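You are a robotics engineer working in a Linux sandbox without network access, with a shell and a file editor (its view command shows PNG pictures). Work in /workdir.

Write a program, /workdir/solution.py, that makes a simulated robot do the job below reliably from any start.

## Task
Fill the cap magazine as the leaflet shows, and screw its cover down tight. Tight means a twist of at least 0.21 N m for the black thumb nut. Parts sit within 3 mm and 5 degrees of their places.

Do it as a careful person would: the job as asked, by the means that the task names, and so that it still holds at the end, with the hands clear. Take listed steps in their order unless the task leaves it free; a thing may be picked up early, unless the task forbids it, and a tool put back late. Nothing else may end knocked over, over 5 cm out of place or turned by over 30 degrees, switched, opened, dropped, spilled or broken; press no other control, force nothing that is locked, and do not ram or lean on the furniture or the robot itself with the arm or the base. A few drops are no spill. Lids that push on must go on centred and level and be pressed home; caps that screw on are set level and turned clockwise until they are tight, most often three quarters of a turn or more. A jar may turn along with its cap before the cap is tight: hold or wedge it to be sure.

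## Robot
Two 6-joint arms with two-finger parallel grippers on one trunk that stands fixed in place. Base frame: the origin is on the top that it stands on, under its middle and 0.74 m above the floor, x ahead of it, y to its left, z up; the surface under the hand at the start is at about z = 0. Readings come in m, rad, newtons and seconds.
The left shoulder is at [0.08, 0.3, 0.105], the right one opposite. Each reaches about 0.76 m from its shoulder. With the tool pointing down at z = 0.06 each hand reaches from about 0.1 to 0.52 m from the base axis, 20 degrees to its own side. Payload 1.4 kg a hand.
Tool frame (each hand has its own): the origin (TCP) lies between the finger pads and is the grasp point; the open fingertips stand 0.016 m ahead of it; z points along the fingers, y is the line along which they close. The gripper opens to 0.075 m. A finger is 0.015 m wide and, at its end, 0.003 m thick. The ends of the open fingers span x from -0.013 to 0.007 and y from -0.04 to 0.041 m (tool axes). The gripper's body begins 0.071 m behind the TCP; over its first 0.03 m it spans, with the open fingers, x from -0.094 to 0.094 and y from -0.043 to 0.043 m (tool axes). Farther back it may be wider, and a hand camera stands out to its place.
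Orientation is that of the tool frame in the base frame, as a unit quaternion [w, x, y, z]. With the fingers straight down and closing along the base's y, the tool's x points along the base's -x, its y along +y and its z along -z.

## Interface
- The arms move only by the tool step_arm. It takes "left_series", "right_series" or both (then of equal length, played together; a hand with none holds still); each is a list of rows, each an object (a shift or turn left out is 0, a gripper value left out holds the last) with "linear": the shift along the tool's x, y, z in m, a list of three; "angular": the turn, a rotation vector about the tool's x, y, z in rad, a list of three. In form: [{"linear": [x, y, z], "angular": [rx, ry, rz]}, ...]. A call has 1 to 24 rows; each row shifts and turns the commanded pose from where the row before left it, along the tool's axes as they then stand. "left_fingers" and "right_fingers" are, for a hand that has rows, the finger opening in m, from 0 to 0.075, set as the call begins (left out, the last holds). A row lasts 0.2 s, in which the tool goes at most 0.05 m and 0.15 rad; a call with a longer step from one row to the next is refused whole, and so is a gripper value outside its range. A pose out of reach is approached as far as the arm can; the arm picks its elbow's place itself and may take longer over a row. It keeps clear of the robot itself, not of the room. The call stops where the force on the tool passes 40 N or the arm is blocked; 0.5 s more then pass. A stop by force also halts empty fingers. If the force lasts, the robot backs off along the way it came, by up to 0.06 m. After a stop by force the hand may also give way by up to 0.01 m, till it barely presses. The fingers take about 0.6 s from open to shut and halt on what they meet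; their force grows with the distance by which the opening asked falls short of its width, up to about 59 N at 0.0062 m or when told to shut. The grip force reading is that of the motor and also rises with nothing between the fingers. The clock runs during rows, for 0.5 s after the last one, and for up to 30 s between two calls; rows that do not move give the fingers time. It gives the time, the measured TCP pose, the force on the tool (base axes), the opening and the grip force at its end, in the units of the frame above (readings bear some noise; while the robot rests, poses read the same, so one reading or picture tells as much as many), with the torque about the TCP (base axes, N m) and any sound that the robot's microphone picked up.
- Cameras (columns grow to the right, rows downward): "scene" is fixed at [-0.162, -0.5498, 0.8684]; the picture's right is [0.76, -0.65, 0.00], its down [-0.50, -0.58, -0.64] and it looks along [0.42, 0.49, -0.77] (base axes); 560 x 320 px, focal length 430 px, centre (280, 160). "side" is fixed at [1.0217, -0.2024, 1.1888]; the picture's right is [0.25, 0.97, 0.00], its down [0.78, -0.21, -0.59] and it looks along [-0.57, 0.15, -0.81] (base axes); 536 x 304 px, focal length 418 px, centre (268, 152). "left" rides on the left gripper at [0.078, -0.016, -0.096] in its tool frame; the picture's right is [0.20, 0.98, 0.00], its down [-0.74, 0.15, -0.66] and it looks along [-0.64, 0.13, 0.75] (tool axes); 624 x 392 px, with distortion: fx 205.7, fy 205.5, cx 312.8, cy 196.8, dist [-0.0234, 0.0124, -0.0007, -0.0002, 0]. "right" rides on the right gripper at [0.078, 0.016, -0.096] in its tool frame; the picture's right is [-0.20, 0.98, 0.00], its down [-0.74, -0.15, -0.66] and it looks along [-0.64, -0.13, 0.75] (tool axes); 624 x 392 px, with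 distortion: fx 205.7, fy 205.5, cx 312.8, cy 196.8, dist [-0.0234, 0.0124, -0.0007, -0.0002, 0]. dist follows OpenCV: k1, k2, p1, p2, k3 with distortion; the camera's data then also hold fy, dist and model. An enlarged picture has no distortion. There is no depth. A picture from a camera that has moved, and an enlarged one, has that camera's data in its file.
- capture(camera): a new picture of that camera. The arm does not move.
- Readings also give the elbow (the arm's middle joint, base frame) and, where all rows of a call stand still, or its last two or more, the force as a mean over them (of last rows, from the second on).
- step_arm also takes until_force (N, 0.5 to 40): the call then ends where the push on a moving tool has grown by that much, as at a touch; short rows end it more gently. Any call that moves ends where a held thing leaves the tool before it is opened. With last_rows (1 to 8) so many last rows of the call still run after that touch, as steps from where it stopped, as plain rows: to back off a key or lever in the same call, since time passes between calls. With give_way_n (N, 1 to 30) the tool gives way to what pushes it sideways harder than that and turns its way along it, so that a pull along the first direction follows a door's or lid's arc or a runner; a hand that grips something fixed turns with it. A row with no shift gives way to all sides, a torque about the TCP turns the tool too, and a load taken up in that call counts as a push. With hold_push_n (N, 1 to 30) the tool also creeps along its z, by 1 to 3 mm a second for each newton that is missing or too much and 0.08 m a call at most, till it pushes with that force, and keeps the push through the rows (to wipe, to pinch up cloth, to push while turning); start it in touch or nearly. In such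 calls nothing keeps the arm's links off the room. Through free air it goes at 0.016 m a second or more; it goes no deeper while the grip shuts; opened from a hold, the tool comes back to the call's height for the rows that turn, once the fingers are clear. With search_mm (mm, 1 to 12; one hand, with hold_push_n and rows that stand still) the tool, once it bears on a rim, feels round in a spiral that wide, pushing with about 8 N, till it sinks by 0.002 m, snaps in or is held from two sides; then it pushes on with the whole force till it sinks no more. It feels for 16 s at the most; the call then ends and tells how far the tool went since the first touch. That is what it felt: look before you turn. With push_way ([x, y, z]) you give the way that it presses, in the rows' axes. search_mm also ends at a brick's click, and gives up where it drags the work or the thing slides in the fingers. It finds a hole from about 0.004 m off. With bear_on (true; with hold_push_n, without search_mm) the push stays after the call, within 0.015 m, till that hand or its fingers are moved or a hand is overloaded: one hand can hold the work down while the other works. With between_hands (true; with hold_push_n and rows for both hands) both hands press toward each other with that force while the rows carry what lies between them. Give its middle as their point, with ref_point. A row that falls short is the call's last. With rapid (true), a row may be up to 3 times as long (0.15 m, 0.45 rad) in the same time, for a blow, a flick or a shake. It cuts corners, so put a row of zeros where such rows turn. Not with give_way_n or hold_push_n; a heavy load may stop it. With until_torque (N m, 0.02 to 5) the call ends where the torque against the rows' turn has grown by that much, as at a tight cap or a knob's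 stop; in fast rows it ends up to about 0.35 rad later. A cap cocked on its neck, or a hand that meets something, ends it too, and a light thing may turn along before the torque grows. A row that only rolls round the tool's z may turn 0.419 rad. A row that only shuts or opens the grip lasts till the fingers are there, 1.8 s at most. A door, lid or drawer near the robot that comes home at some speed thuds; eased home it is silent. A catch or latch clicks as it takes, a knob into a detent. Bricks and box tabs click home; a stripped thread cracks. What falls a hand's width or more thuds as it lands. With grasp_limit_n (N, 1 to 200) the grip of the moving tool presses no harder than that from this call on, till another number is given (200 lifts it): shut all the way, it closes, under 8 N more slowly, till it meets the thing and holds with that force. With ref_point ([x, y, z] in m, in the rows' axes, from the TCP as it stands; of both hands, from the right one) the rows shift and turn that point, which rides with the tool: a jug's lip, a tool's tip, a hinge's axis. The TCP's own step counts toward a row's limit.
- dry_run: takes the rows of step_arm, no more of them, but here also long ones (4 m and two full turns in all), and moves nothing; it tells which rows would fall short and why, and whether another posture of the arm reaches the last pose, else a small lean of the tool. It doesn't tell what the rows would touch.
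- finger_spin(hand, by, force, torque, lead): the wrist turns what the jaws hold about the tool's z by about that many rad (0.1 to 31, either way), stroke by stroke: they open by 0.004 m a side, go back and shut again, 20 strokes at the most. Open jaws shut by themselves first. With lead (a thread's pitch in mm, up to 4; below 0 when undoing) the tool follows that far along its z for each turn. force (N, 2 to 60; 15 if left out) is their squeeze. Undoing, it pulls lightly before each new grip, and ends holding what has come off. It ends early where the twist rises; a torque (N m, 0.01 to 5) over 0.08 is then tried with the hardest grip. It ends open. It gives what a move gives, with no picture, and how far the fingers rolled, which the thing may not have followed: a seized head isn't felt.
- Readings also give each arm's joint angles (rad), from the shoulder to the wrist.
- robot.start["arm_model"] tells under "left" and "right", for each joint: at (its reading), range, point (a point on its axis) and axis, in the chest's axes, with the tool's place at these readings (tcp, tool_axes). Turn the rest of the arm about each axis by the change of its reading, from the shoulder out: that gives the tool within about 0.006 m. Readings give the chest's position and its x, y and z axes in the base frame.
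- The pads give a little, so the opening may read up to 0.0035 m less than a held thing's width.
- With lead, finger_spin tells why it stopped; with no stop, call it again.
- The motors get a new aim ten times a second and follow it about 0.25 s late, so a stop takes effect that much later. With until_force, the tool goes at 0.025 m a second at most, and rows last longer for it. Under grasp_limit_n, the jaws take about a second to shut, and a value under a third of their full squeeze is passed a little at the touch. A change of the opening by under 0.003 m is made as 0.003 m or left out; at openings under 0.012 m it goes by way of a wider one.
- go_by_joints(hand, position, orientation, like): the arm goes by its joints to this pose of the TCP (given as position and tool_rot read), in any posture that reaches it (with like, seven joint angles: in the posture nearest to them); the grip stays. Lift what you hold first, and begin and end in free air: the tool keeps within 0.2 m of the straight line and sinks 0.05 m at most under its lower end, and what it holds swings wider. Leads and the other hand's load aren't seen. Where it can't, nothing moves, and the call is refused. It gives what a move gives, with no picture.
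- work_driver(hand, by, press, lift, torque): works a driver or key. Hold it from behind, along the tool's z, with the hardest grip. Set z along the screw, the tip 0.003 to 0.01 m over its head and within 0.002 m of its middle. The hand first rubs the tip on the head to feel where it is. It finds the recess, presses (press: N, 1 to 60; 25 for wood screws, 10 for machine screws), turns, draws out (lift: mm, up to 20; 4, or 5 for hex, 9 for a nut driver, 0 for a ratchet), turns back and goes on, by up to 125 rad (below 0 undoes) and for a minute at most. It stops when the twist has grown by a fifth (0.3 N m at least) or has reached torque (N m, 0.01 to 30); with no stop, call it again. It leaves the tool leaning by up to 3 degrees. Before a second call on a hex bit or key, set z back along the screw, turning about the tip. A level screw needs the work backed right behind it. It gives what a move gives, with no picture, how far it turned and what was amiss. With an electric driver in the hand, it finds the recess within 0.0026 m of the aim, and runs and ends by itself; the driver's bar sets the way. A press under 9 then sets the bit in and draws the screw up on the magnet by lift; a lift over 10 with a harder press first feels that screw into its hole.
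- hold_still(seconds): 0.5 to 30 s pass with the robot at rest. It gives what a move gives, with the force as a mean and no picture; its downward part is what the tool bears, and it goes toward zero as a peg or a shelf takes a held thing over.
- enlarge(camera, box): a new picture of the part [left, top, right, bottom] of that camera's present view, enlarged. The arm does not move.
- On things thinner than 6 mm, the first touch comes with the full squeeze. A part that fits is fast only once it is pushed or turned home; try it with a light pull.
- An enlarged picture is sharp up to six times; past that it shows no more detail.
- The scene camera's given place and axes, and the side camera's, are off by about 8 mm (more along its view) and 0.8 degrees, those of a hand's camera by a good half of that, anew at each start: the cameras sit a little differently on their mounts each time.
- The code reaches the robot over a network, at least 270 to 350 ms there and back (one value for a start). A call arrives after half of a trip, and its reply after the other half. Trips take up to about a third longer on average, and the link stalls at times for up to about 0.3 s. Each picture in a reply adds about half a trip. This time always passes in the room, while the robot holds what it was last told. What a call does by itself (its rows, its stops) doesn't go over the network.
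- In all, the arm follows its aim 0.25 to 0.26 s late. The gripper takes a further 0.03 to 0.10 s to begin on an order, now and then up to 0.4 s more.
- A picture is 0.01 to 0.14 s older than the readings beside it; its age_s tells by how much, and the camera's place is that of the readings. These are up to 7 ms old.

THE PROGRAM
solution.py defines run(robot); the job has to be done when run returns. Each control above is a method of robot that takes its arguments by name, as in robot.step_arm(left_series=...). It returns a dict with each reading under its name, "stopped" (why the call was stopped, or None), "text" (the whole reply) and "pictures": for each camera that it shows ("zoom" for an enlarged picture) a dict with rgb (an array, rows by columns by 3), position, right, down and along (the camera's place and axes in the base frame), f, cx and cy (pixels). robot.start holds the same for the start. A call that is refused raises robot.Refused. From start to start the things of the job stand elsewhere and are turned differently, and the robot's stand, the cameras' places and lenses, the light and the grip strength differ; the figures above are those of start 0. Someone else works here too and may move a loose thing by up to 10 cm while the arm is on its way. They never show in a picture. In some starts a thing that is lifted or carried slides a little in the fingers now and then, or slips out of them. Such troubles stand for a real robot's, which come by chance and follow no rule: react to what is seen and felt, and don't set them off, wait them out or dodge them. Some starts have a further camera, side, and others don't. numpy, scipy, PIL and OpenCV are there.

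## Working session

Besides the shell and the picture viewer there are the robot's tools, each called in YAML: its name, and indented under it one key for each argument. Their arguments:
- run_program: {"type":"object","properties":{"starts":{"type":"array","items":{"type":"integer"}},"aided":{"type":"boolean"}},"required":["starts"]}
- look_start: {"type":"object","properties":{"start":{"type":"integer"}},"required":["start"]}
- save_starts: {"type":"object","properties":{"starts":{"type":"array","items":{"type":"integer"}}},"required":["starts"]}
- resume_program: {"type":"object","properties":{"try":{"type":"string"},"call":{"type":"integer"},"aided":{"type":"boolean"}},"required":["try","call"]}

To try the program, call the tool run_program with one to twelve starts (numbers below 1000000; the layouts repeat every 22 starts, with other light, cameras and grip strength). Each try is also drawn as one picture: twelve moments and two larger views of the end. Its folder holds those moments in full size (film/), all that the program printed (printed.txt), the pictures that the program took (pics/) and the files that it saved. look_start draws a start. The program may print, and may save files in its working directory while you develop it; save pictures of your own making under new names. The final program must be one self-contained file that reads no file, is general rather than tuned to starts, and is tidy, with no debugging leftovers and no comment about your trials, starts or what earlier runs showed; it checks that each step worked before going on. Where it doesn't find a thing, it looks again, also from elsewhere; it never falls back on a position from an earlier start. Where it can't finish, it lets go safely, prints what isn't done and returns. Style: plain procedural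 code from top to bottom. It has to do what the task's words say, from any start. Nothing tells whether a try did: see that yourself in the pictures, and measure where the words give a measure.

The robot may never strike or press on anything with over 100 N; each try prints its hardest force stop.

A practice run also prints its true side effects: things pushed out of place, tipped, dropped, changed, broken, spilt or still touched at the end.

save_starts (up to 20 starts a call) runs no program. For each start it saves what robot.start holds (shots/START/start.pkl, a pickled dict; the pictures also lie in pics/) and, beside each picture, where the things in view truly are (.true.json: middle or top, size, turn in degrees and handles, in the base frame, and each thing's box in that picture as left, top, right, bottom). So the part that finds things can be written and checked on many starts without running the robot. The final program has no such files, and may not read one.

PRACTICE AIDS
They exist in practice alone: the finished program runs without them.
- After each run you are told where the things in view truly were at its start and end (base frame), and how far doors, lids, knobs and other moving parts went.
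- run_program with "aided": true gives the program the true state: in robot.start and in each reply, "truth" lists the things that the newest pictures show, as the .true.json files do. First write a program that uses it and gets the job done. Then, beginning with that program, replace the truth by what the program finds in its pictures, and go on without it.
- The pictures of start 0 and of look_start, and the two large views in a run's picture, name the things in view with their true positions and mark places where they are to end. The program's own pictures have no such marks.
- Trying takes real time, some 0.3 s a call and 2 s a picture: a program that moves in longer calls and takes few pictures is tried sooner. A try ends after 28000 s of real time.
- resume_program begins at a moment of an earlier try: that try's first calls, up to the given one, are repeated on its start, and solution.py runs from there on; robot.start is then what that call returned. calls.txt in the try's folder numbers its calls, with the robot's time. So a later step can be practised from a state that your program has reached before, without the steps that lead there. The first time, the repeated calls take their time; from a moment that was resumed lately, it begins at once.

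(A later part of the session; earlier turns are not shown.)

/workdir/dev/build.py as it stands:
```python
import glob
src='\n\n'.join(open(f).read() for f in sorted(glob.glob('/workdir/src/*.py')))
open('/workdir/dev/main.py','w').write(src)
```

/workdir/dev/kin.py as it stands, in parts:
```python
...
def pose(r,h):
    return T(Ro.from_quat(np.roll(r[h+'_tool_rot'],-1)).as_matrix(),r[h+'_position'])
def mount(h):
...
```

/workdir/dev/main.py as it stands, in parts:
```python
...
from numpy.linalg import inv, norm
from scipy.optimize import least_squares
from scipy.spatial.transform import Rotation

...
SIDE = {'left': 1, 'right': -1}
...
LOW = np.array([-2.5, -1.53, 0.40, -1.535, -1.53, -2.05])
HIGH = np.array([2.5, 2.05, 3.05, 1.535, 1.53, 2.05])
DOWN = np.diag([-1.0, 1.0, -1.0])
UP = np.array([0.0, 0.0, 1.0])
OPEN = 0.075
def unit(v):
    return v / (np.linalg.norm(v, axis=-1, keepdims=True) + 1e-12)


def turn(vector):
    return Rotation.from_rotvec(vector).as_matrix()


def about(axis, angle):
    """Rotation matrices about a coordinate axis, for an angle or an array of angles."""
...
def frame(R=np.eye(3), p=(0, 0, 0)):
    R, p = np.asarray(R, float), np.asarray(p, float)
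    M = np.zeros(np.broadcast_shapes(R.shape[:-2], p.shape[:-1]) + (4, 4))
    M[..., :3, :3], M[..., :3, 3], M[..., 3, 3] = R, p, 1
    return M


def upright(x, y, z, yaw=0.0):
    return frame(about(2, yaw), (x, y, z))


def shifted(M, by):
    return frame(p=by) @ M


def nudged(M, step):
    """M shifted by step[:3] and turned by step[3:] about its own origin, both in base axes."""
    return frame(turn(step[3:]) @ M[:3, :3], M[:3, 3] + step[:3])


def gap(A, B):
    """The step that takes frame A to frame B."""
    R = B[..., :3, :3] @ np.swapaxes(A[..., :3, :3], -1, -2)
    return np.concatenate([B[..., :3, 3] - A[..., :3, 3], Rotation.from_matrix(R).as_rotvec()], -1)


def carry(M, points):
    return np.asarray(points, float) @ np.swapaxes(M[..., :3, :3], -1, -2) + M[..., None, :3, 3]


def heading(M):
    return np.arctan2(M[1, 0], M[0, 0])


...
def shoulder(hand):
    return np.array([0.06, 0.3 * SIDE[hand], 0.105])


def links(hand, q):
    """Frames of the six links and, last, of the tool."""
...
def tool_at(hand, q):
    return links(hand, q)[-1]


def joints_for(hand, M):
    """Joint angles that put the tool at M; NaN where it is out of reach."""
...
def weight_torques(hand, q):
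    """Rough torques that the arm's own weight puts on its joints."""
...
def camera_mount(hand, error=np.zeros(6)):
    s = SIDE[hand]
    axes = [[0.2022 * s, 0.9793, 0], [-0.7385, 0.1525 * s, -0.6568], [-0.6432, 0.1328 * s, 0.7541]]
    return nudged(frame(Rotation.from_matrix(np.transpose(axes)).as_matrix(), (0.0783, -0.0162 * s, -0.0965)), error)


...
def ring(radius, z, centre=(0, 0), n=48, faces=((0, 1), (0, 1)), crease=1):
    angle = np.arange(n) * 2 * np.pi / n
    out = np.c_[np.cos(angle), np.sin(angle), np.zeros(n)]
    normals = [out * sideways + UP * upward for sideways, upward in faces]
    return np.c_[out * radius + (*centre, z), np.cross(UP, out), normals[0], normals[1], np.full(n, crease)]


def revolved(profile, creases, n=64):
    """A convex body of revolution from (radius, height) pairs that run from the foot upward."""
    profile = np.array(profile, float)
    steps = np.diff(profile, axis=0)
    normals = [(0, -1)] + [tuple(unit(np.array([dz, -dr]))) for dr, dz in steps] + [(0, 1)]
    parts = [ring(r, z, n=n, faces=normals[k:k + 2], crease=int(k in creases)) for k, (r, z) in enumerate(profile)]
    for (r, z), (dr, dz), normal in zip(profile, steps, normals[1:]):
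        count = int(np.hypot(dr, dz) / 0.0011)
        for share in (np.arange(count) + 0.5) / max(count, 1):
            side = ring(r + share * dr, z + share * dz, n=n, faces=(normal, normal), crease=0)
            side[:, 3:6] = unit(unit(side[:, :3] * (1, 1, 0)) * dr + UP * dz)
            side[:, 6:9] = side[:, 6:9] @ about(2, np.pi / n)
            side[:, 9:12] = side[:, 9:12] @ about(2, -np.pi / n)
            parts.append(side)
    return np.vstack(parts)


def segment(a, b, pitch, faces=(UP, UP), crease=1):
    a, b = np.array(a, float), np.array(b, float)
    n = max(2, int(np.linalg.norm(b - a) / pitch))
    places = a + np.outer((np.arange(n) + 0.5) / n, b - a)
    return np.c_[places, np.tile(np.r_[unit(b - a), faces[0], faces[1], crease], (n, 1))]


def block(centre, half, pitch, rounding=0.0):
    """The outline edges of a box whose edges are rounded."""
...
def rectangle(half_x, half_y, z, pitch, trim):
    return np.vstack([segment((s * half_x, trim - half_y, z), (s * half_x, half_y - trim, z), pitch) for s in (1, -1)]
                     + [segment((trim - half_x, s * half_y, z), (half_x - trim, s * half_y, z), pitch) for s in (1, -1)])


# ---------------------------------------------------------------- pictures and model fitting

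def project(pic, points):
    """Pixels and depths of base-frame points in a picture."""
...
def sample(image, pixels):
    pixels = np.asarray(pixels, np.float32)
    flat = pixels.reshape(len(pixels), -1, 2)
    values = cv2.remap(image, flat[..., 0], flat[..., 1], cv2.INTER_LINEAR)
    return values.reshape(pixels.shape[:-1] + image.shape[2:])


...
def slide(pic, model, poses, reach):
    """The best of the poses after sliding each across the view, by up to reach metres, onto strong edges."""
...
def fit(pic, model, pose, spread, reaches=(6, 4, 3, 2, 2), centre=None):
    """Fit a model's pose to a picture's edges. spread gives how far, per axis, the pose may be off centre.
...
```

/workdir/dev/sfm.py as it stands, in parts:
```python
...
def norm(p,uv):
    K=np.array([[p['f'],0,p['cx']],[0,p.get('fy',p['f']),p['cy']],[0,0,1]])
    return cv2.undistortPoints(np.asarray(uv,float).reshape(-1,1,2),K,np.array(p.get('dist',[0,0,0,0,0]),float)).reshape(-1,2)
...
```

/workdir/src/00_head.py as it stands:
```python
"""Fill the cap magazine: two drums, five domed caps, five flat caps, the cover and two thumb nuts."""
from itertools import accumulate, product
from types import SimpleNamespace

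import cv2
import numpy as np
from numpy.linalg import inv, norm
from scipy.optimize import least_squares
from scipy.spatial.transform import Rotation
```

View /tmp/m.png

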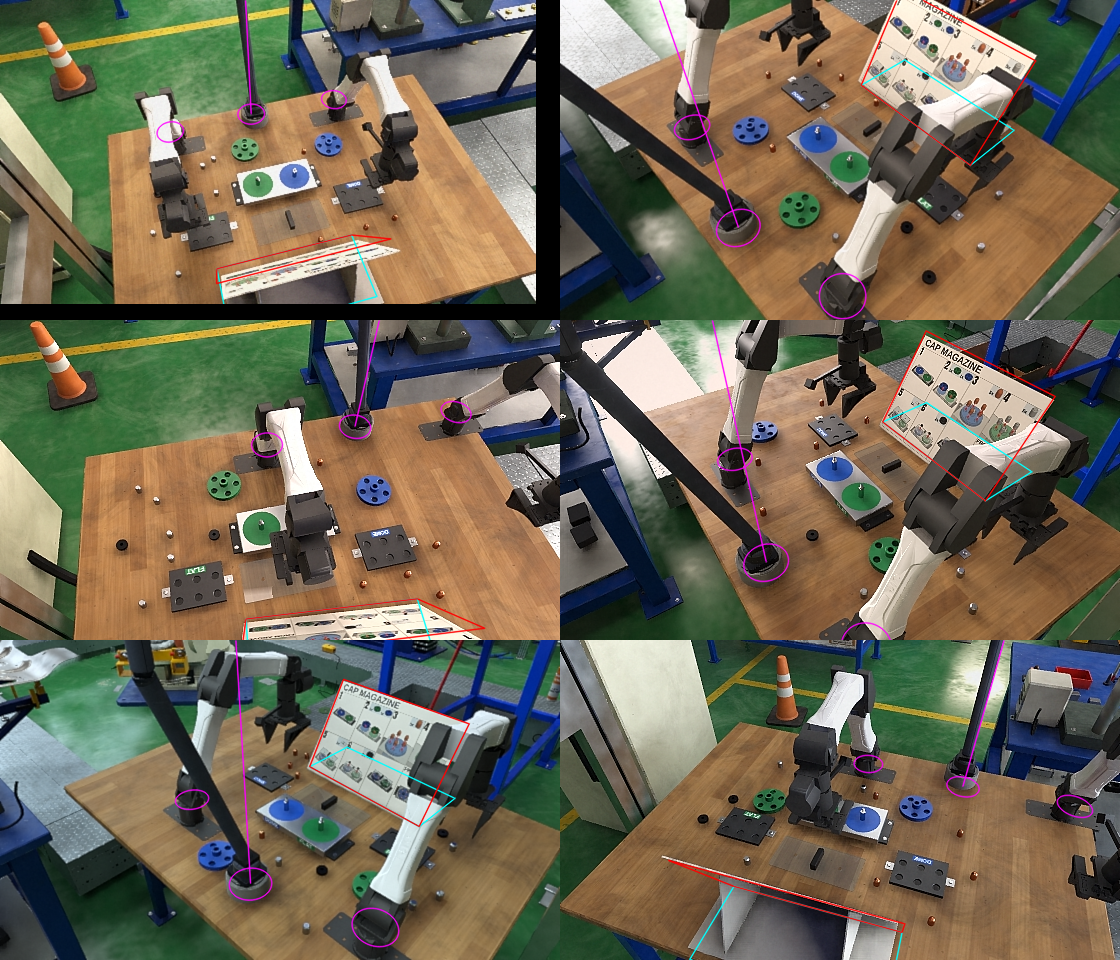

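```bash
cd /workdir && python3 - <<'E'
s=open('src/00_head.py').read()
s=s.replace("from scipy.optimize import least_squares\n","from scipy.sparse.csgraph import dijkstra\n")
open('src/00_head.py','w').write(s)
s=open('src/20_models.py').read()
s=s.replace("def revolved(profile, creases, n=64):","def revolved(profile, creases, n=64, pitch=0.0011):").replace("np.hypot(dr, dz) / 0.0011","np.hypot(dr, dz) / pitch")
s+='''

def moved(model, x=0.0, y=0.0, z=0.0):
    return model + np.r_[x, y, z, np.zeros(10)]


def finger_model(opening):
    tip, kink, root = np.array([(6.1, 2.85, 15.3), (6.4, 7.6, -12.3), (6.6, 19.0, -40.0)]) * 1e-3
    front, heel, back = np.array([(5.85, 0.1, 15.2), (-6.0, 0.0, 14.0), (-33.9, 0.95, -18.0)]) * 1e-3
    outer, inner = [(1, 0, -1)] * 2, [(0, -1, 0)] * 2
    finger = moved(np.vstack([segment(tip, kink, 0.002, outer), segment(kink, root, 0.002, outer),
                              segment(tip, front, 0.0007, outer), segment(front, heel, 0.0015, inner),
                              segment(heel, back, 0.003, inner)]), y=opening / 2)
    return np.vstack([finger, finger * np.r_[(1, -1, 1) * 4, 1]])


DECK = 0.0305
SPINDLE_Y = {'blue': 0.062, 'green': -0.062}
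HUB_TOP, STUD_TOP, DRUM_TOP, POCKET_DEPTH, PLATE = 0.030, 0.0413, 0.0137, 0.008, 0.004
POCKETS = 0.034 * about(2, np.arange(5) * 2 * np.pi / 5)[:, :, 0]
LEAFLET_SLOPE = 0.5

DISC = ring(0.05, 0, n=90)
SPINDLE = revolved([(0.007, 0), (0.007, 0.029), (0.006, HUB_TOP)], (0, 1, 2), 24, 0.003)
STUD = revolved([(0.0039, HUB_TOP), (0.0039, 0.0404), (0.003, STUD_TOP)], (2,), 16, 0.002)
DRUM = np.vstack([revolved([(0.048, 0), (0.048, DRUM_TOP)], (0, 1), 80, 0.003),
                  revolved([(0.012, DRUM_TOP), (0.012, HUB_TOP)], (1,), 32, 0.003), ring(0.0073, HUB_TOP, n=16)]
                 + [ring(0.0093, DRUM_TOP, pocket[:2], 24) for pocket in POCKETS])
ARC = np.linspace(0, 1.48, 10)
MODELS = {
    'magazine': np.vstack([moved(part, y=y) for part in (DISC, SPINDLE, STUD) for y in SPINDLE_Y.values()]),
    'blue': DRUM,
    'green': DRUM,
    'dome': revolved([(0.008, 0), *zip(0.008 * np.cos(ARC), 0.0145 + 0.0083 * np.sin(ARC))], (0,)),
    'flat': revolved([(0.008, 0), (0.008, 0.0198), (0.0059, 0.0228)], (0, 1, 2), 48),
    'nut': np.vstack([revolved([(0.0143, 0.005), (0.0143, 0.015)], (0, 1)), ring(0.0041, 0.015, n=20)]),
    'cover': np.vstack([rectangle(0.052, 0.115, PLATE, 0.004, 0.008),
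                        block(np.array([0, 0, 0.014]), np.array([0.029, 0.0075, 0.012]), 0.002, 0.0015)]
                       + [ring(0.0044, PLATE, (0, y), 20) for y in SPINDLE_Y.values()]),
    'leaflet': np.vstack([segment((0, -0.2, 0), (0, 0.2, 0), 0.004)]
                         + [segment((0.005, y, 0.01), (0.1 * LEAFLET_SLOPE, y, 0.1), 0.004) for y in (-0.21, 0.21)]),
}
RADIUS = {'magazine': 0.125, 'blue': 0.048, 'green': 0.048, 'dome': 0.008, 'flat': 0.008, 'nut': 0.015, 'cover': 0.125,
          'leaflet': 0.21}
HEIGHT = {'magazine': 0.04, 'blue': 0.03, 'green': 0.03, 'dome': 0.023, 'flat': 0.023, 'nut': 0.015, 'cover': 0.026,
          'leaflet': 0.1}
'''
open('src/20_models.py','w').write(s)
E
cat > src/40_calibrate.py <<'E'
# ---------------------------------------------------------------- calibration
# An arm's error holds six joint offsets, the shift and turn of its camera, the sag of four joints per N m, and the
# shift and tilt of its base. It is estimated together with the places of the things from all sightings so far.

ERROR_MEAN = np.r_[np.zeros(12), 0.001, 0.002, 0.005, 0.01, np.zeros(5)]
ERROR_SPREAD = np.r_[[0.04] * 6, [0.004] * 3, [0.005] * 3, 0.002, 0.002, 0.004, 0.006, [0.007] * 3, 0.005, 0.005]
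STANDING = np.array([1.0, 1.0, 2e-4, 1e-4, 1e-4, 10.0])


def base_error(hand, error):
    return frame(turn([*error[19:21], 0]), shoulder(hand) + error[16:19]) @ frame(p=-shoulder(hand))


def joint_error(hand, q, error):
    return error[:6] + weight_torques(hand, q) * np.r_[0, error[12:16], 0]


def true_links(hand, q, error):
    base = base_error(hand, error)
    return [base @ link for link in links(hand, q + joint_error(hand, q, error))]


def true_camera(hand, q, error):
    return true_links(hand, q, error)[-1] @ camera_mount(hand, error[6:12])


def tool_pose(arm):
    return true_links(arm.hand, arm.q, arm.error)[-1]


def readings_for(arm, M):
    """The joint readings at which the tool truly lies at M."""
    q = joints_for(arm.hand, inv(base_error(arm.hand, arm.error)) @ M)
    return q - joint_error(arm.hand, q - arm.error[:6], arm.error)


def new_thing(kind, pose):
    return SimpleNamespace(kind=kind, pose=pose, centre=pose)


def play_of(pic, pose):
    """Covariance of a sighting that the play in the arm's joints accounts for."""
    lever = np.eye(6)
    lever[:3, 3:] = np.cross(np.eye(3), pose[:3, 3] - pic['pose'][:3, 3]).T
    swing = 0.0017 * np.r_[np.cross(UP, pose[:3, 3] - shoulder(pic['hand'])), UP]
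    return lever @ np.diag(np.square([0.0004] * 3 + [0.002] * 3)) @ lever.T + np.outer(swing, swing)


def scatter_of(information):
    return inv(information + np.diag([100.0] * 3 + [0.01] * 3))


def add_sighting(job, pic, thing, pose, information):
    """Keep where a thing lay relative to the camera; a thing of None stands for the hand's own fingers."""
    play = np.diag(np.square([0.0002] * 3 + [0.002] * 3)) if thing is None else play_of(pic, pose)
    weight = np.linalg.cholesky(inv(scatter_of(information) + play)).T
    job.sightings.append(SimpleNamespace(hand=pic['hand'], q=pic['q'], thing=thing, weight=weight,
                                         seen=inv(pic['pose']) @ pose))


def misses(hand, sightings, error):
    on_hand = np.array([s.thing is None for s in sightings])[:, None, None]
    cameras = np.where(on_hand, camera_mount(hand, error[6:12]), true_camera(hand, np.array([s.q for s in sightings]), error))
    places = np.array([np.eye(4) if s.thing is None else s.thing.pose for s in sightings])
    return gap(places, cameras @ np.array([s.seen for s in sightings]))


def adjust(job, tolerances=(60, 15)):
    """Robust least squares over both arms' errors and the places of all things that were sighted."""
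    things = list({id(s.thing): s.thing for s in job.sightings if s.thing is not None}.values())
    n = len(ERROR_MEAN)
    column = {id(thing): 2 * n + 6 * k for k, thing in enumerate(things)}
    prior = 1 / np.square(np.concatenate([ERROR_SPREAD] * 2 + [STANDING] * len(things)))
    for tolerance in tolerances:
        H = np.diag(prior)
        b = prior * np.concatenate([ERROR_MEAN - arm.error for arm in job.arms] + [gap(t.pose, t.centre) for t in things])
        for k, arm in enumerate(job.arms):
            own = [s for s in job.sightings if s.hand == arm.hand]
            if not own:
                continue
            miss = misses(arm.hand, own, arm.error)
            slopes = np.stack([(misses(arm.hand, own, arm.error + 1e-6 * d) - miss) / 1e-6 for d in np.eye(n)], 2)
            for s, off, slope in zip(own, miss, slopes):
                index = np.arange(k * n, k * n + n)
                if s.thing is not None:
                    index, slope = np.r_[index, column[id(s.thing)] + np.arange(6)], np.c_[slope, -np.eye(6)]
                A, r = s.weight @ slope, s.weight @ off
                trust = 1 / (1 + r @ r / tolerance)
                H[np.ix_(index, index)] += trust * A.T @ A
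                b[index] -= trust * A.T @ r
        step = np.linalg.solve(H, b)
        for k, arm in enumerate(job.arms):
            arm.error = arm.error + step[k * n:k * n + n]
        for thing in things:
            thing.pose = nudged(thing.pose, step[column[id(thing)]:][:6])
            thing.centre = upright(*thing.pose[:2, 3], thing.centre[2, 3], heading(thing.pose))
E
cat > src/50_space.py <<'E'
# ---------------------------------------------------------------- clearance and routes
# Bodies are balls (x, y, z, radius); the room is made of upright cylinders and boxes.

def beads(a, b, radius, n):
    return np.c_[np.linspace(a, b, n), np.full(n, radius)]


def hand_balls(hand, opening):
    finger = np.vstack([beads((0.005, 0.0015, 0.014), (-0.005, 0.0015, 0.014), 0.0017, 4),
                        beads((0.0035, 0.0025, 0.009), (0.003, 0.004, -0.012), 0.0035, 5),
                        beads((-0.007, 0.0015, 0.01), (-0.031, 0.002, -0.018), 0.003, 6),
                        beads((-0.001, 0.005, -0.02), (-0.003, 0.019, -0.055), 0.009, 4),
                        beads((-0.03, 0.003, -0.028), (-0.06, 0.006, -0.06), 0.009, 4)]) + (0, opening / 2, 0, 0)
    rail = [beads((-0.079, y, -0.083), (-0.005, y, -0.083), 0.018, 4) for y in (-0.03, 0, 0.03)]
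    return np.vstack([finger, finger * (1, -1, 1, 1), *rail, beads((-0.044, 0, -0.11), (-0.044, 0, -0.19), 0.04, 3),
                      beads((0.078, -0.016 * SIDE[hand], -0.1), (0.01, 0, -0.125), 0.024, 4)])


def thing_balls(kind):
    if kind == 'cover':
        return np.vstack([beads((x, -0.111, 0.004), (x, 0.111, 0.004), 0.004, 16) for x in (-0.048, -0.024, 0, 0.024, 0.048)])
    if kind in SPINDLE_Y:
        return np.vstack([np.c_[ring(r, 0.007, n=n)[:, :3], np.full(n, 0.007)] for r, n in ((0.042, 20), (0.02, 8))])
    return np.c_[ring(RADIUS[kind] - 0.003, 0.003, n=8)[:, :3], np.full(8, 0.003)]


def arm_balls(arm, Q, opening, load=None):
    """Centres and radii of the balls of the arm, its hand and its load, for each row of joint readings."""
    F = true_links(arm.hand, Q, arm.error)
    parts = [(F[1], beads((0, 0, 0.1), (0, 0, 0.264), 0.045, 3)), (F[2], beads((0.05, 0, 0.06), (0.245, 0, 0.06), 0.04, 4)),
             (F[6], hand_balls(arm.hand, opening))]
    if load is not None:
        parts.append((F[6] @ load.pose, thing_balls(load.kind)))
    return np.concatenate([carry(M, balls[:, :3]) for M, balls in parts], -2), np.concatenate([b[:, 3] for _, b in parts])


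def solids(thing):
    """Upright solids of a thing: (x, y, half length, half width, corner radius, top) in its own frame."""
    if thing.kind == 'magazine':
        return [(0, 0, 0.06, 0.125, 0, 0)] + [(0, y, 0, 0, 0.007, STUD_TOP) for y in SPINDLE_Y.values()]
    if thing.kind == 'cover':
        return [(0, 0, 0.052, 0.115, 0, PLATE), (0, 0, 0.029, 0.008, 0, 0.026)]
    if thing.kind in SPINDLE_Y:
        return [(0, 0, 0, 0, 0.048, DRUM_TOP), (0, 0, 0, 0, 0.012, HUB_TOP)]
    return [(0, 0, 0, 0, RADIUS[thing.kind], HEIGHT[thing.kind])]


def distance_to(points, x, y, half_x, half_y, corner, top):
    side = np.hypot(np.maximum(np.abs(points[..., 0] - x) - half_x, 0), np.maximum(np.abs(points[..., 1] - y) - half_y, 0)) - corner
    return np.hypot(np.maximum(side, 0), np.maximum(points[..., 2] - top, 0))


def room_distance(job, arm, points, ignore):
    """Distance of points to the table, the mast, the arms' bases, low clutter and the known things."""
    x, y, z = np.moveaxis(points, -1, 0)
    near = [z + 0.005, distance_to(points, 0, 0, 0, 0, 0.05, 0.045), np.hypot(x + 0.15 * z, y) - 0.035]
    near += [distance_to(points, *shoulder(hand)[:2], 0, 0, 0.05, 0.14) for hand in SIDE]
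    if job.clutter is not None:
        near.append(np.hypot(sample(job.clutter, map_pixels(points)), np.maximum(z - 0.013, 0)))
    for thing in job.things:
        if any(thing is other for other in ignore):
            continue
        local = carry(inv(thing.pose), points)
        if thing.kind == 'leaflet':
            ahead = (LEAFLET_SLOPE * local[..., 2] - local[..., 0]) / np.hypot(1, LEAFLET_SLOPE) - 0.003
            near.append(norm(np.maximum([ahead, np.abs(local[..., 1]) - 0.215, local[..., 2] - 0.27], 0), axis=0))
        else:
            near += [distance_to(local, *solid) for solid in solids(thing)]
    return np.min(near, 0)


def clearance(job, arm, Q, opening=None, load=None, ignore=()):
    """The least gap between the arm and anything else, for each row of joint readings; negative if out of reach."""
    Q = np.atleast_2d(Q)
    result = np.full(len(Q), -1.0)
    valid = np.all((Q > LOW) & (Q < HIGH), 1)
    if valid.any():
        points, radii = arm_balls(arm, Q[valid], arm.opening if opening is None else opening, load)
        result[valid] = np.min(room_distance(job, arm, points, ignore) - radii, 1)
        other = next(a for a in job.arms if a is not arm)
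        theirs, their_radii = arm_balls(other, other.q, other.opening)
        big, their_big = radii > 0.008, their_radii > 0.008
        apart = norm(points[:, big, None] - theirs[their_big], axis=-1) - radii[big, None] - their_radii[their_big]
        result[valid] = np.minimum(result[valid], apart.min((1, 2)) - 0.04)
    return result


def stretch(a, b):
    """Roughly how far the farthest part of the arm goes between two postures."""
    return norm((b - a) * (0.45, 0.45, 0.4, 0.3, 0.2, 0.12), axis=-1)


def route(job, arm, goal, margin):
    """Postures that lead to the goal through free air, or None."""
    ends = np.array([arm.q, goal])
    spare = np.minimum(clearance(job, arm, ends, load=arm.load) - 0.002, margin)
    raised = readings_for(arm, shifted(true_links(arm.hand, ends, arm.error)[-1][:, None], np.outer([0.015, 0.03, 0.06, 0.1], UP)))
    between = ends[0] + job.random.uniform(-0.1, 1.1, (200, 1)) * (ends[1] - ends[0])
    between += job.random.normal((0, -0.25, -0.1, 0, 0, 0), (0.15, 0.25, 0.3, 0.3, 0.1, 0.4), (200, 6))
    stops = np.vstack([raised.reshape(-1, 6), between])
    nodes = np.vstack([ends, stops[clearance(job, arm, stops, load=arm.load) > margin][:70]])
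    cost = stretch(nodes[:, None], nodes[None]) + 0.02
    checked = set()
    for _ in range(300):
        before = dijkstra(cost, indices=1, return_predecessors=True)[1]
        if before[0] < 0:
            return None
        path = [0]
        while path[-1] != 1:
            path.append(before[path[-1]])
        for a, b in set(zip(path, path[1:])) - checked:
            Q = np.linspace(nodes[a], nodes[b], int(cost[a, b] / 0.007))
            need = np.minimum(margin, np.min(spare[:, None] + 0.3 * stretch(ends[:, None], Q), 0))
            if np.any(clearance(job, arm, Q, load=arm.load) < need):
                cost[a, b] = cost[b, a] = 0
                break
            checked.add((a, b))
        else:
            return nodes[path]
    return None
E
cat > src/60_move.py <<'E'
# ---------------------------------------------------------------- moving

def note(job, reply):
    """Take over the readings; the tool's position refines the coarser joint angles."""
    job.reply = reply
    for arm in job.arms:
        a, s = reply[arm.hand + '_joint angles'], SIDE[arm.hand]
        q = np.array([-s * a[0], a[1], a[3], a[4], s * (a[5] - np.pi / 2), s * a[6]])
        place = tool_at(arm.hand, q)[:3, 3]
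        J = (tool_at(arm.hand, q + 1e-6 * np.eye(6))[:, :3, 3] - place).T / 1e-6
        arm.q = q + np.linalg.solve(J.T @ J + 0.03 * np.eye(6), J.T @ (reply[arm.hand + '_position'] - place))
        arm.opening = reply[arm.hand + '_opening']


def send(job, arm, poses, opening=None, **options):
    """Command the poses, one a row. Returns False if the move was stopped."""
    if opening is not None:
        options[arm.hand + '_fingers'] = float(np.clip(opening, 0, OPEN))
    for k in range(0, len(poses), 24):
        part = np.array([arm.aim, *poses[k:k + 24]])
        rows = [{'linear': step[:3].tolist(), 'angular': step[3:].tolist()} for step in gap(np.eye(4), inv(part[:-1]) @ part[1:])]
        note(job, job.robot.step_arm(**{arm.hand + '_series': rows}, **options))
        stopped = job.reply['stopped'] or any('out of reach' in key for key in job.reply)
        arm.aim = tool_at(arm.hand, arm.q) if stopped else part[-1]
        if stopped:
            return False
    return True


def eased(n):
    t = np.arange(1, n + 1) / n
    return (t + t * t * (3 - 2 * t)) / 2


def line(A, B, pitch=0.02):
    step = gap(A, B)
    n = int(1.25 * max(norm(step[:3]) / pitch, norm(step[3:]) / 0.12)) + 1
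    return [nudged(A, step * t) for t in eased(n)]


def travel(job, arm, goal, opening=None, margin=0.015):
    """Go through free air to a posture. Returns whether the arm got there."""
    corners = route(job, arm, goal, margin)
    if corners is None:
        return False
    corners[0] = np.nan_to_num(joints_for(arm.hand, arm.aim) - arm.q) + arm.q
    poses = []
    for a, b in zip(corners, corners[1:]):
        dense = tool_at(arm.hand, np.linspace(a, b, 41))
        steps = gap(dense[:-1], dense[1:])
        n = int(50 * max(norm(steps[:, :3], axis=1).max() / 0.045, norm(steps[:, 3:], axis=1).max() / 0.14)) + 1
        poses += list(tool_at(arm.hand, a + np.outer(eased(n), b - a)))
    arrived = send(job, arm, poses + poses[-1:], opening)
    reached = tool_at(arm.hand, arm.q)
    if norm(gap(arm.aim, reached) / np.repeat([0.006, 0.03], 3)) > 1:
        arm.aim = reached
    return arrived


def aim_for(arm, M):
    """The command that takes the tool from where it truly is to M, the present lag kept."""
    goal = readings_for(arm, M)
    step = gap(tool_pose(arm), M) if np.isnan(goal).any() else gap(tool_at(arm.hand, arm.q), tool_at(arm.hand, goal))
    return nudged(arm.aim, step)


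def shift_to(job, arm, M, pitch=0.012, **options):
    return send(job, arm, line(arm.aim, aim_for(arm, M), pitch), **options)


def set_fingers(job, arm, opening, **options):
    return send(job, arm, [arm.aim] * 2, opening, **options)
E
cat > src/70_look.py <<'E'
# ---------------------------------------------------------------- looking

FINGER_HULL = np.array([(7, 3.5, 16), (7, -0.5, 16), (-7, -0.5, 15), (-7, 3.5, 15), (7, 8, -12), (7, -0.5, -12),
                        (-30, -0.5, -12), (-30, 4, -12), (7, 28, -55), (7, -0.5, -70), (7, 20, -72), (-75, -0.5, -62)]) * 1e-3
RAIL_HULL = np.array(list(product((-0.094, 0.012), (-0.046, 0.046), (-0.1, -0.064))))
COMPASS = unit(np.array([v for v in product((-1.0, 0, 1), repeat=3) if any(v)]))


def blank(pic, points):
    """Mark the part of the picture that a convex body hides."""
    outline = cv2.convexHull(np.round(project(pic, points)[0]).astype(np.int32))
    cv2.fillConvexPoly(pic['free'], outline, 0)
    cv2.polylines(pic['free'], [outline], True, 0, 3)


def blank_hand(pic, tool, opening):
    pic['free'] = np.pad(np.ones(np.subtract(pic['rgb'].shape[:2], 6), np.float32), 3)
    blank(pic, carry(tool, RAIL_HULL))
    for s, part in product((1, -1), (FINGER_HULL[:8], FINGER_HULL[4:])):
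        blank(pic, carry(tool, (part + (0, opening / 2, 0)) * (1, s, 1)))


def picture(job, arm, box=None):
    """A picture by the hand's camera, with the camera's calibrated pose and the hand blanked out."""
    reply = job.robot.capture(camera=arm.hand) if box is None else job.robot.enlarge(camera=arm.hand, box=box)
    pic = dict(next(iter(reply['pictures'].values())), hand=arm.hand)
    given = frame(Rotation.from_matrix(np.c_[pic['right'], pic['down'], pic['along']]).as_matrix(), pic['position'])
    pic['q'] = joints_for(arm.hand, given @ inv(camera_mount(arm.hand)))
    pic['pose'] = true_camera(arm.hand, pic['q'], arm.error)
    blank_hand(pic, pic['pose'] @ inv(camera_mount(arm.hand, arm.error[6:12])), arm.opening)
    return pic


def close_up(job, arm, centre, radius):
    """An enlarged picture of a ball in space, or None if it lies outside the camera's view."""
    pixels, depth = project(dict(arm.lens, pose=true_camera(arm.hand, arm.q, arm.error)), centre + radius * COMPASS)
    size = arm.lens['rgb'].shape[1::-1]
    low, high = np.clip(pixels.min(0), 0, size), np.clip(pixels.max(0), 0, size)
    if depth.max() < 0.03 or np.any(high - low < 12):
        return None
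    half = np.maximum((high - low) / 2, 32)
    middle = np.clip((low + high) / 2, half, size - half)
    return picture(job, arm, [int(v) for v in (*(middle - half), *(middle + half))])


def sight_fingers(job, arm):
    """Find the camera's place on the hand from the outline of the empty fingers."""
    pic = picture(job, arm, [200, 110, 440, 260])
    pic['pose'] = camera_mount(arm.hand, arm.error[6:12])
    pic['free'] = np.pad(np.ones(np.subtract(pic['rgb'].shape[:2], 6), np.float32), 3)
    model = finger_model(arm.opening)
    pose, information, share = fit(pic, model, slide(pic, model, [np.eye(4)], 0.01), [0.004] * 3 + [0.008] * 3, centre=np.eye(4))
    if share > 0.6:
        add_sighting(job, pic, None, pose, information)
    return share > 0.6


def middle_of(kind, pose):
    return carry(pose, [(0, 0, HEIGHT[kind] / 2)])[0]


def match(pic, kind, pose, reach, turns=(0.0,), model=None):
    """Search a picture, within reach of a pose, for a thing that stands upright, and fit its model."""
    model = MODELS[kind] if model is None else model
    ray = unit(pose[:3, 3] - pic['pose'][:3, 3])
    depths = np.arange(-int(reach / 0.006), int(reach / 0.006) + 1) * 0.006
    found = slide(pic, model, [shifted(pose, ray * d) @ upright(0, 0, 0, a) for d in depths for a in turns], reach)
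    loose = min(reach, 0.02)
    return fit(pic, model, found, [0.02, 0.02, loose / 2, 0.003 + loose, 0.003 + loose, 0.2], (8, 6, 4, 3, 2, 2))


def sight(job, arm, thing, reach, turns=(0.0,), hidden=(), model=None, least=0.55):
    """Look closely at a thing and refine its place. Returns its pose as seen from here, or None."""
    pic = close_up(job, arm, middle_of(thing.kind, thing.pose), 1.1 * max(RADIUS[thing.kind], 0.013) + reach)
    if pic is None:
        return None
    for body in hidden:
        blank(pic, body)
    pose, information, share = match(pic, thing.kind, thing.pose, reach, turns, model)
    if share < least:
        return None
    thing.pose = thing.centre = upright(*pose[:2, 3], thing.centre[2, 3], heading(pose)) if len(turns) > 1 else thing.pose
    add_sighting(job, pic, thing, pose, information)
    adjust(job)
    seen = true_camera(arm.hand, pic['q'], arm.error) @ job.sightings[-1].seen
    play = play_of(pic, pose)
    return nudged(thing.pose, play @ np.linalg.solve(play + scatter_of(information), gap(thing.pose, seen)))
E
python3 dev/build.py && python3 -c "
import sys;sys.path.insert(0,'dev')
import main;print({k:len(v) for k,v in main.MODELS.items()})"
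```

```text
{'magazine': 1012, 'blue': 840, 'green': 840, 'dome': 2112, 'flat': 1152, 'nut': 724, 'cover': 878, 'leaflet': 150}
```

```bash
cd /workdir && cat > src/75_survey.py <<'E'
# ---------------------------------------------------------------- finding the things

# Viewpoints: swing toward the arm's own side, distance from its base, height, roll and outward tilt.
FIRST_VIEWS = [(0.6, 0.25, 0.16, -0.6, 0.0), (0.0, 0.24, 0.16, 0.5, 0.1), (-0.55, 0.25, 0.16, -0.5, 0.0),
               (-1.0, 0.25, 0.16, 0.7, 0.1)]
ALL_VIEWS = [(-1.25, 0.2, 0.16, 0, 0), (-0.6, 0.17, 0.16, 0, 0), (0.05, 0.17, 0.16, 0, 0), (0.7, 0.17, 0.16, 0, 0),
             (1.3, 0.2, 0.16, 0, 0), (1.2, 0.37, 0.15, 0, 0.15), (0.7, 0.37, 0.15, 0, 0.15), (0.2, 0.37, 0.15, 0, 0.15),
             (-0.3, 0.37, 0.15, 0, 0.15), (-0.8, 0.37, 0.15, 0, 0.15)]
PARKED = (1.3, 0.22, 0.16, 0, 0)


def viewpoint(arm, view):
    swing, radius, height, roll, tilt = view
    s = SIDE[arm.hand]
    base = upright(*shoulder(arm.hand)[:2], 0, swing * s)
    return joints_for(arm.hand, base @ frame(about(1, -tilt) @ about(2, roll * s) @ DOWN, (radius, 0, height)))
E
cat > src/90_run.py <<'E'
# ---------------------------------------------------------------- the job

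def new_job(robot):
    arms = [SimpleNamespace(hand=hand, error=ERROR_MEAN, load=None, lens=robot.start['pictures'][hand]) for hand in SIDE]
    job = SimpleNamespace(robot=robot, arms=arms, things=[], sightings=[], clutter=None, random=np.random.default_rng(0))
    note(job, robot.start)
    for arm in arms:
        arm.aim = tool_at(arm.hand, arm.q)
    return job
E
python3 dev/build.py
cat > solution.py <<'E'
import sys;sys.path.insert(0,'/workdir/dev')
from main import *
import pickle,time
def run(robot):
    job=new_job(robot);log=[];t0=time.time()
    for arm in job.arms: sight_fingers(job,arm);print(travel(job,arm,viewpoint(arm,PARKED)),end=' ')
    for arm in job.arms:
        for k,v in enumerate(FIRST_VIEWS+ALL_VIEWS):
            ok=travel(job,arm,viewpoint(arm,v),opening=0.075 if k<2 else 0.02 if k<4 else 0)
            if not ok: print('FAIL',arm.hand,v,job.reply['stopped'])
            if k<4: print(int(sight_fingers(job,arm)),end='');adjust(job)
            p=picture(job,arm);log.append(p)
        travel(job,arm,viewpoint(arm,PARKED))
    job.robot=None;job.reply=None
    pickle.dump((job,log),open('log.pkl','wb'));print(' real',time.time()-t0)
E
```

```text
(no output)
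```

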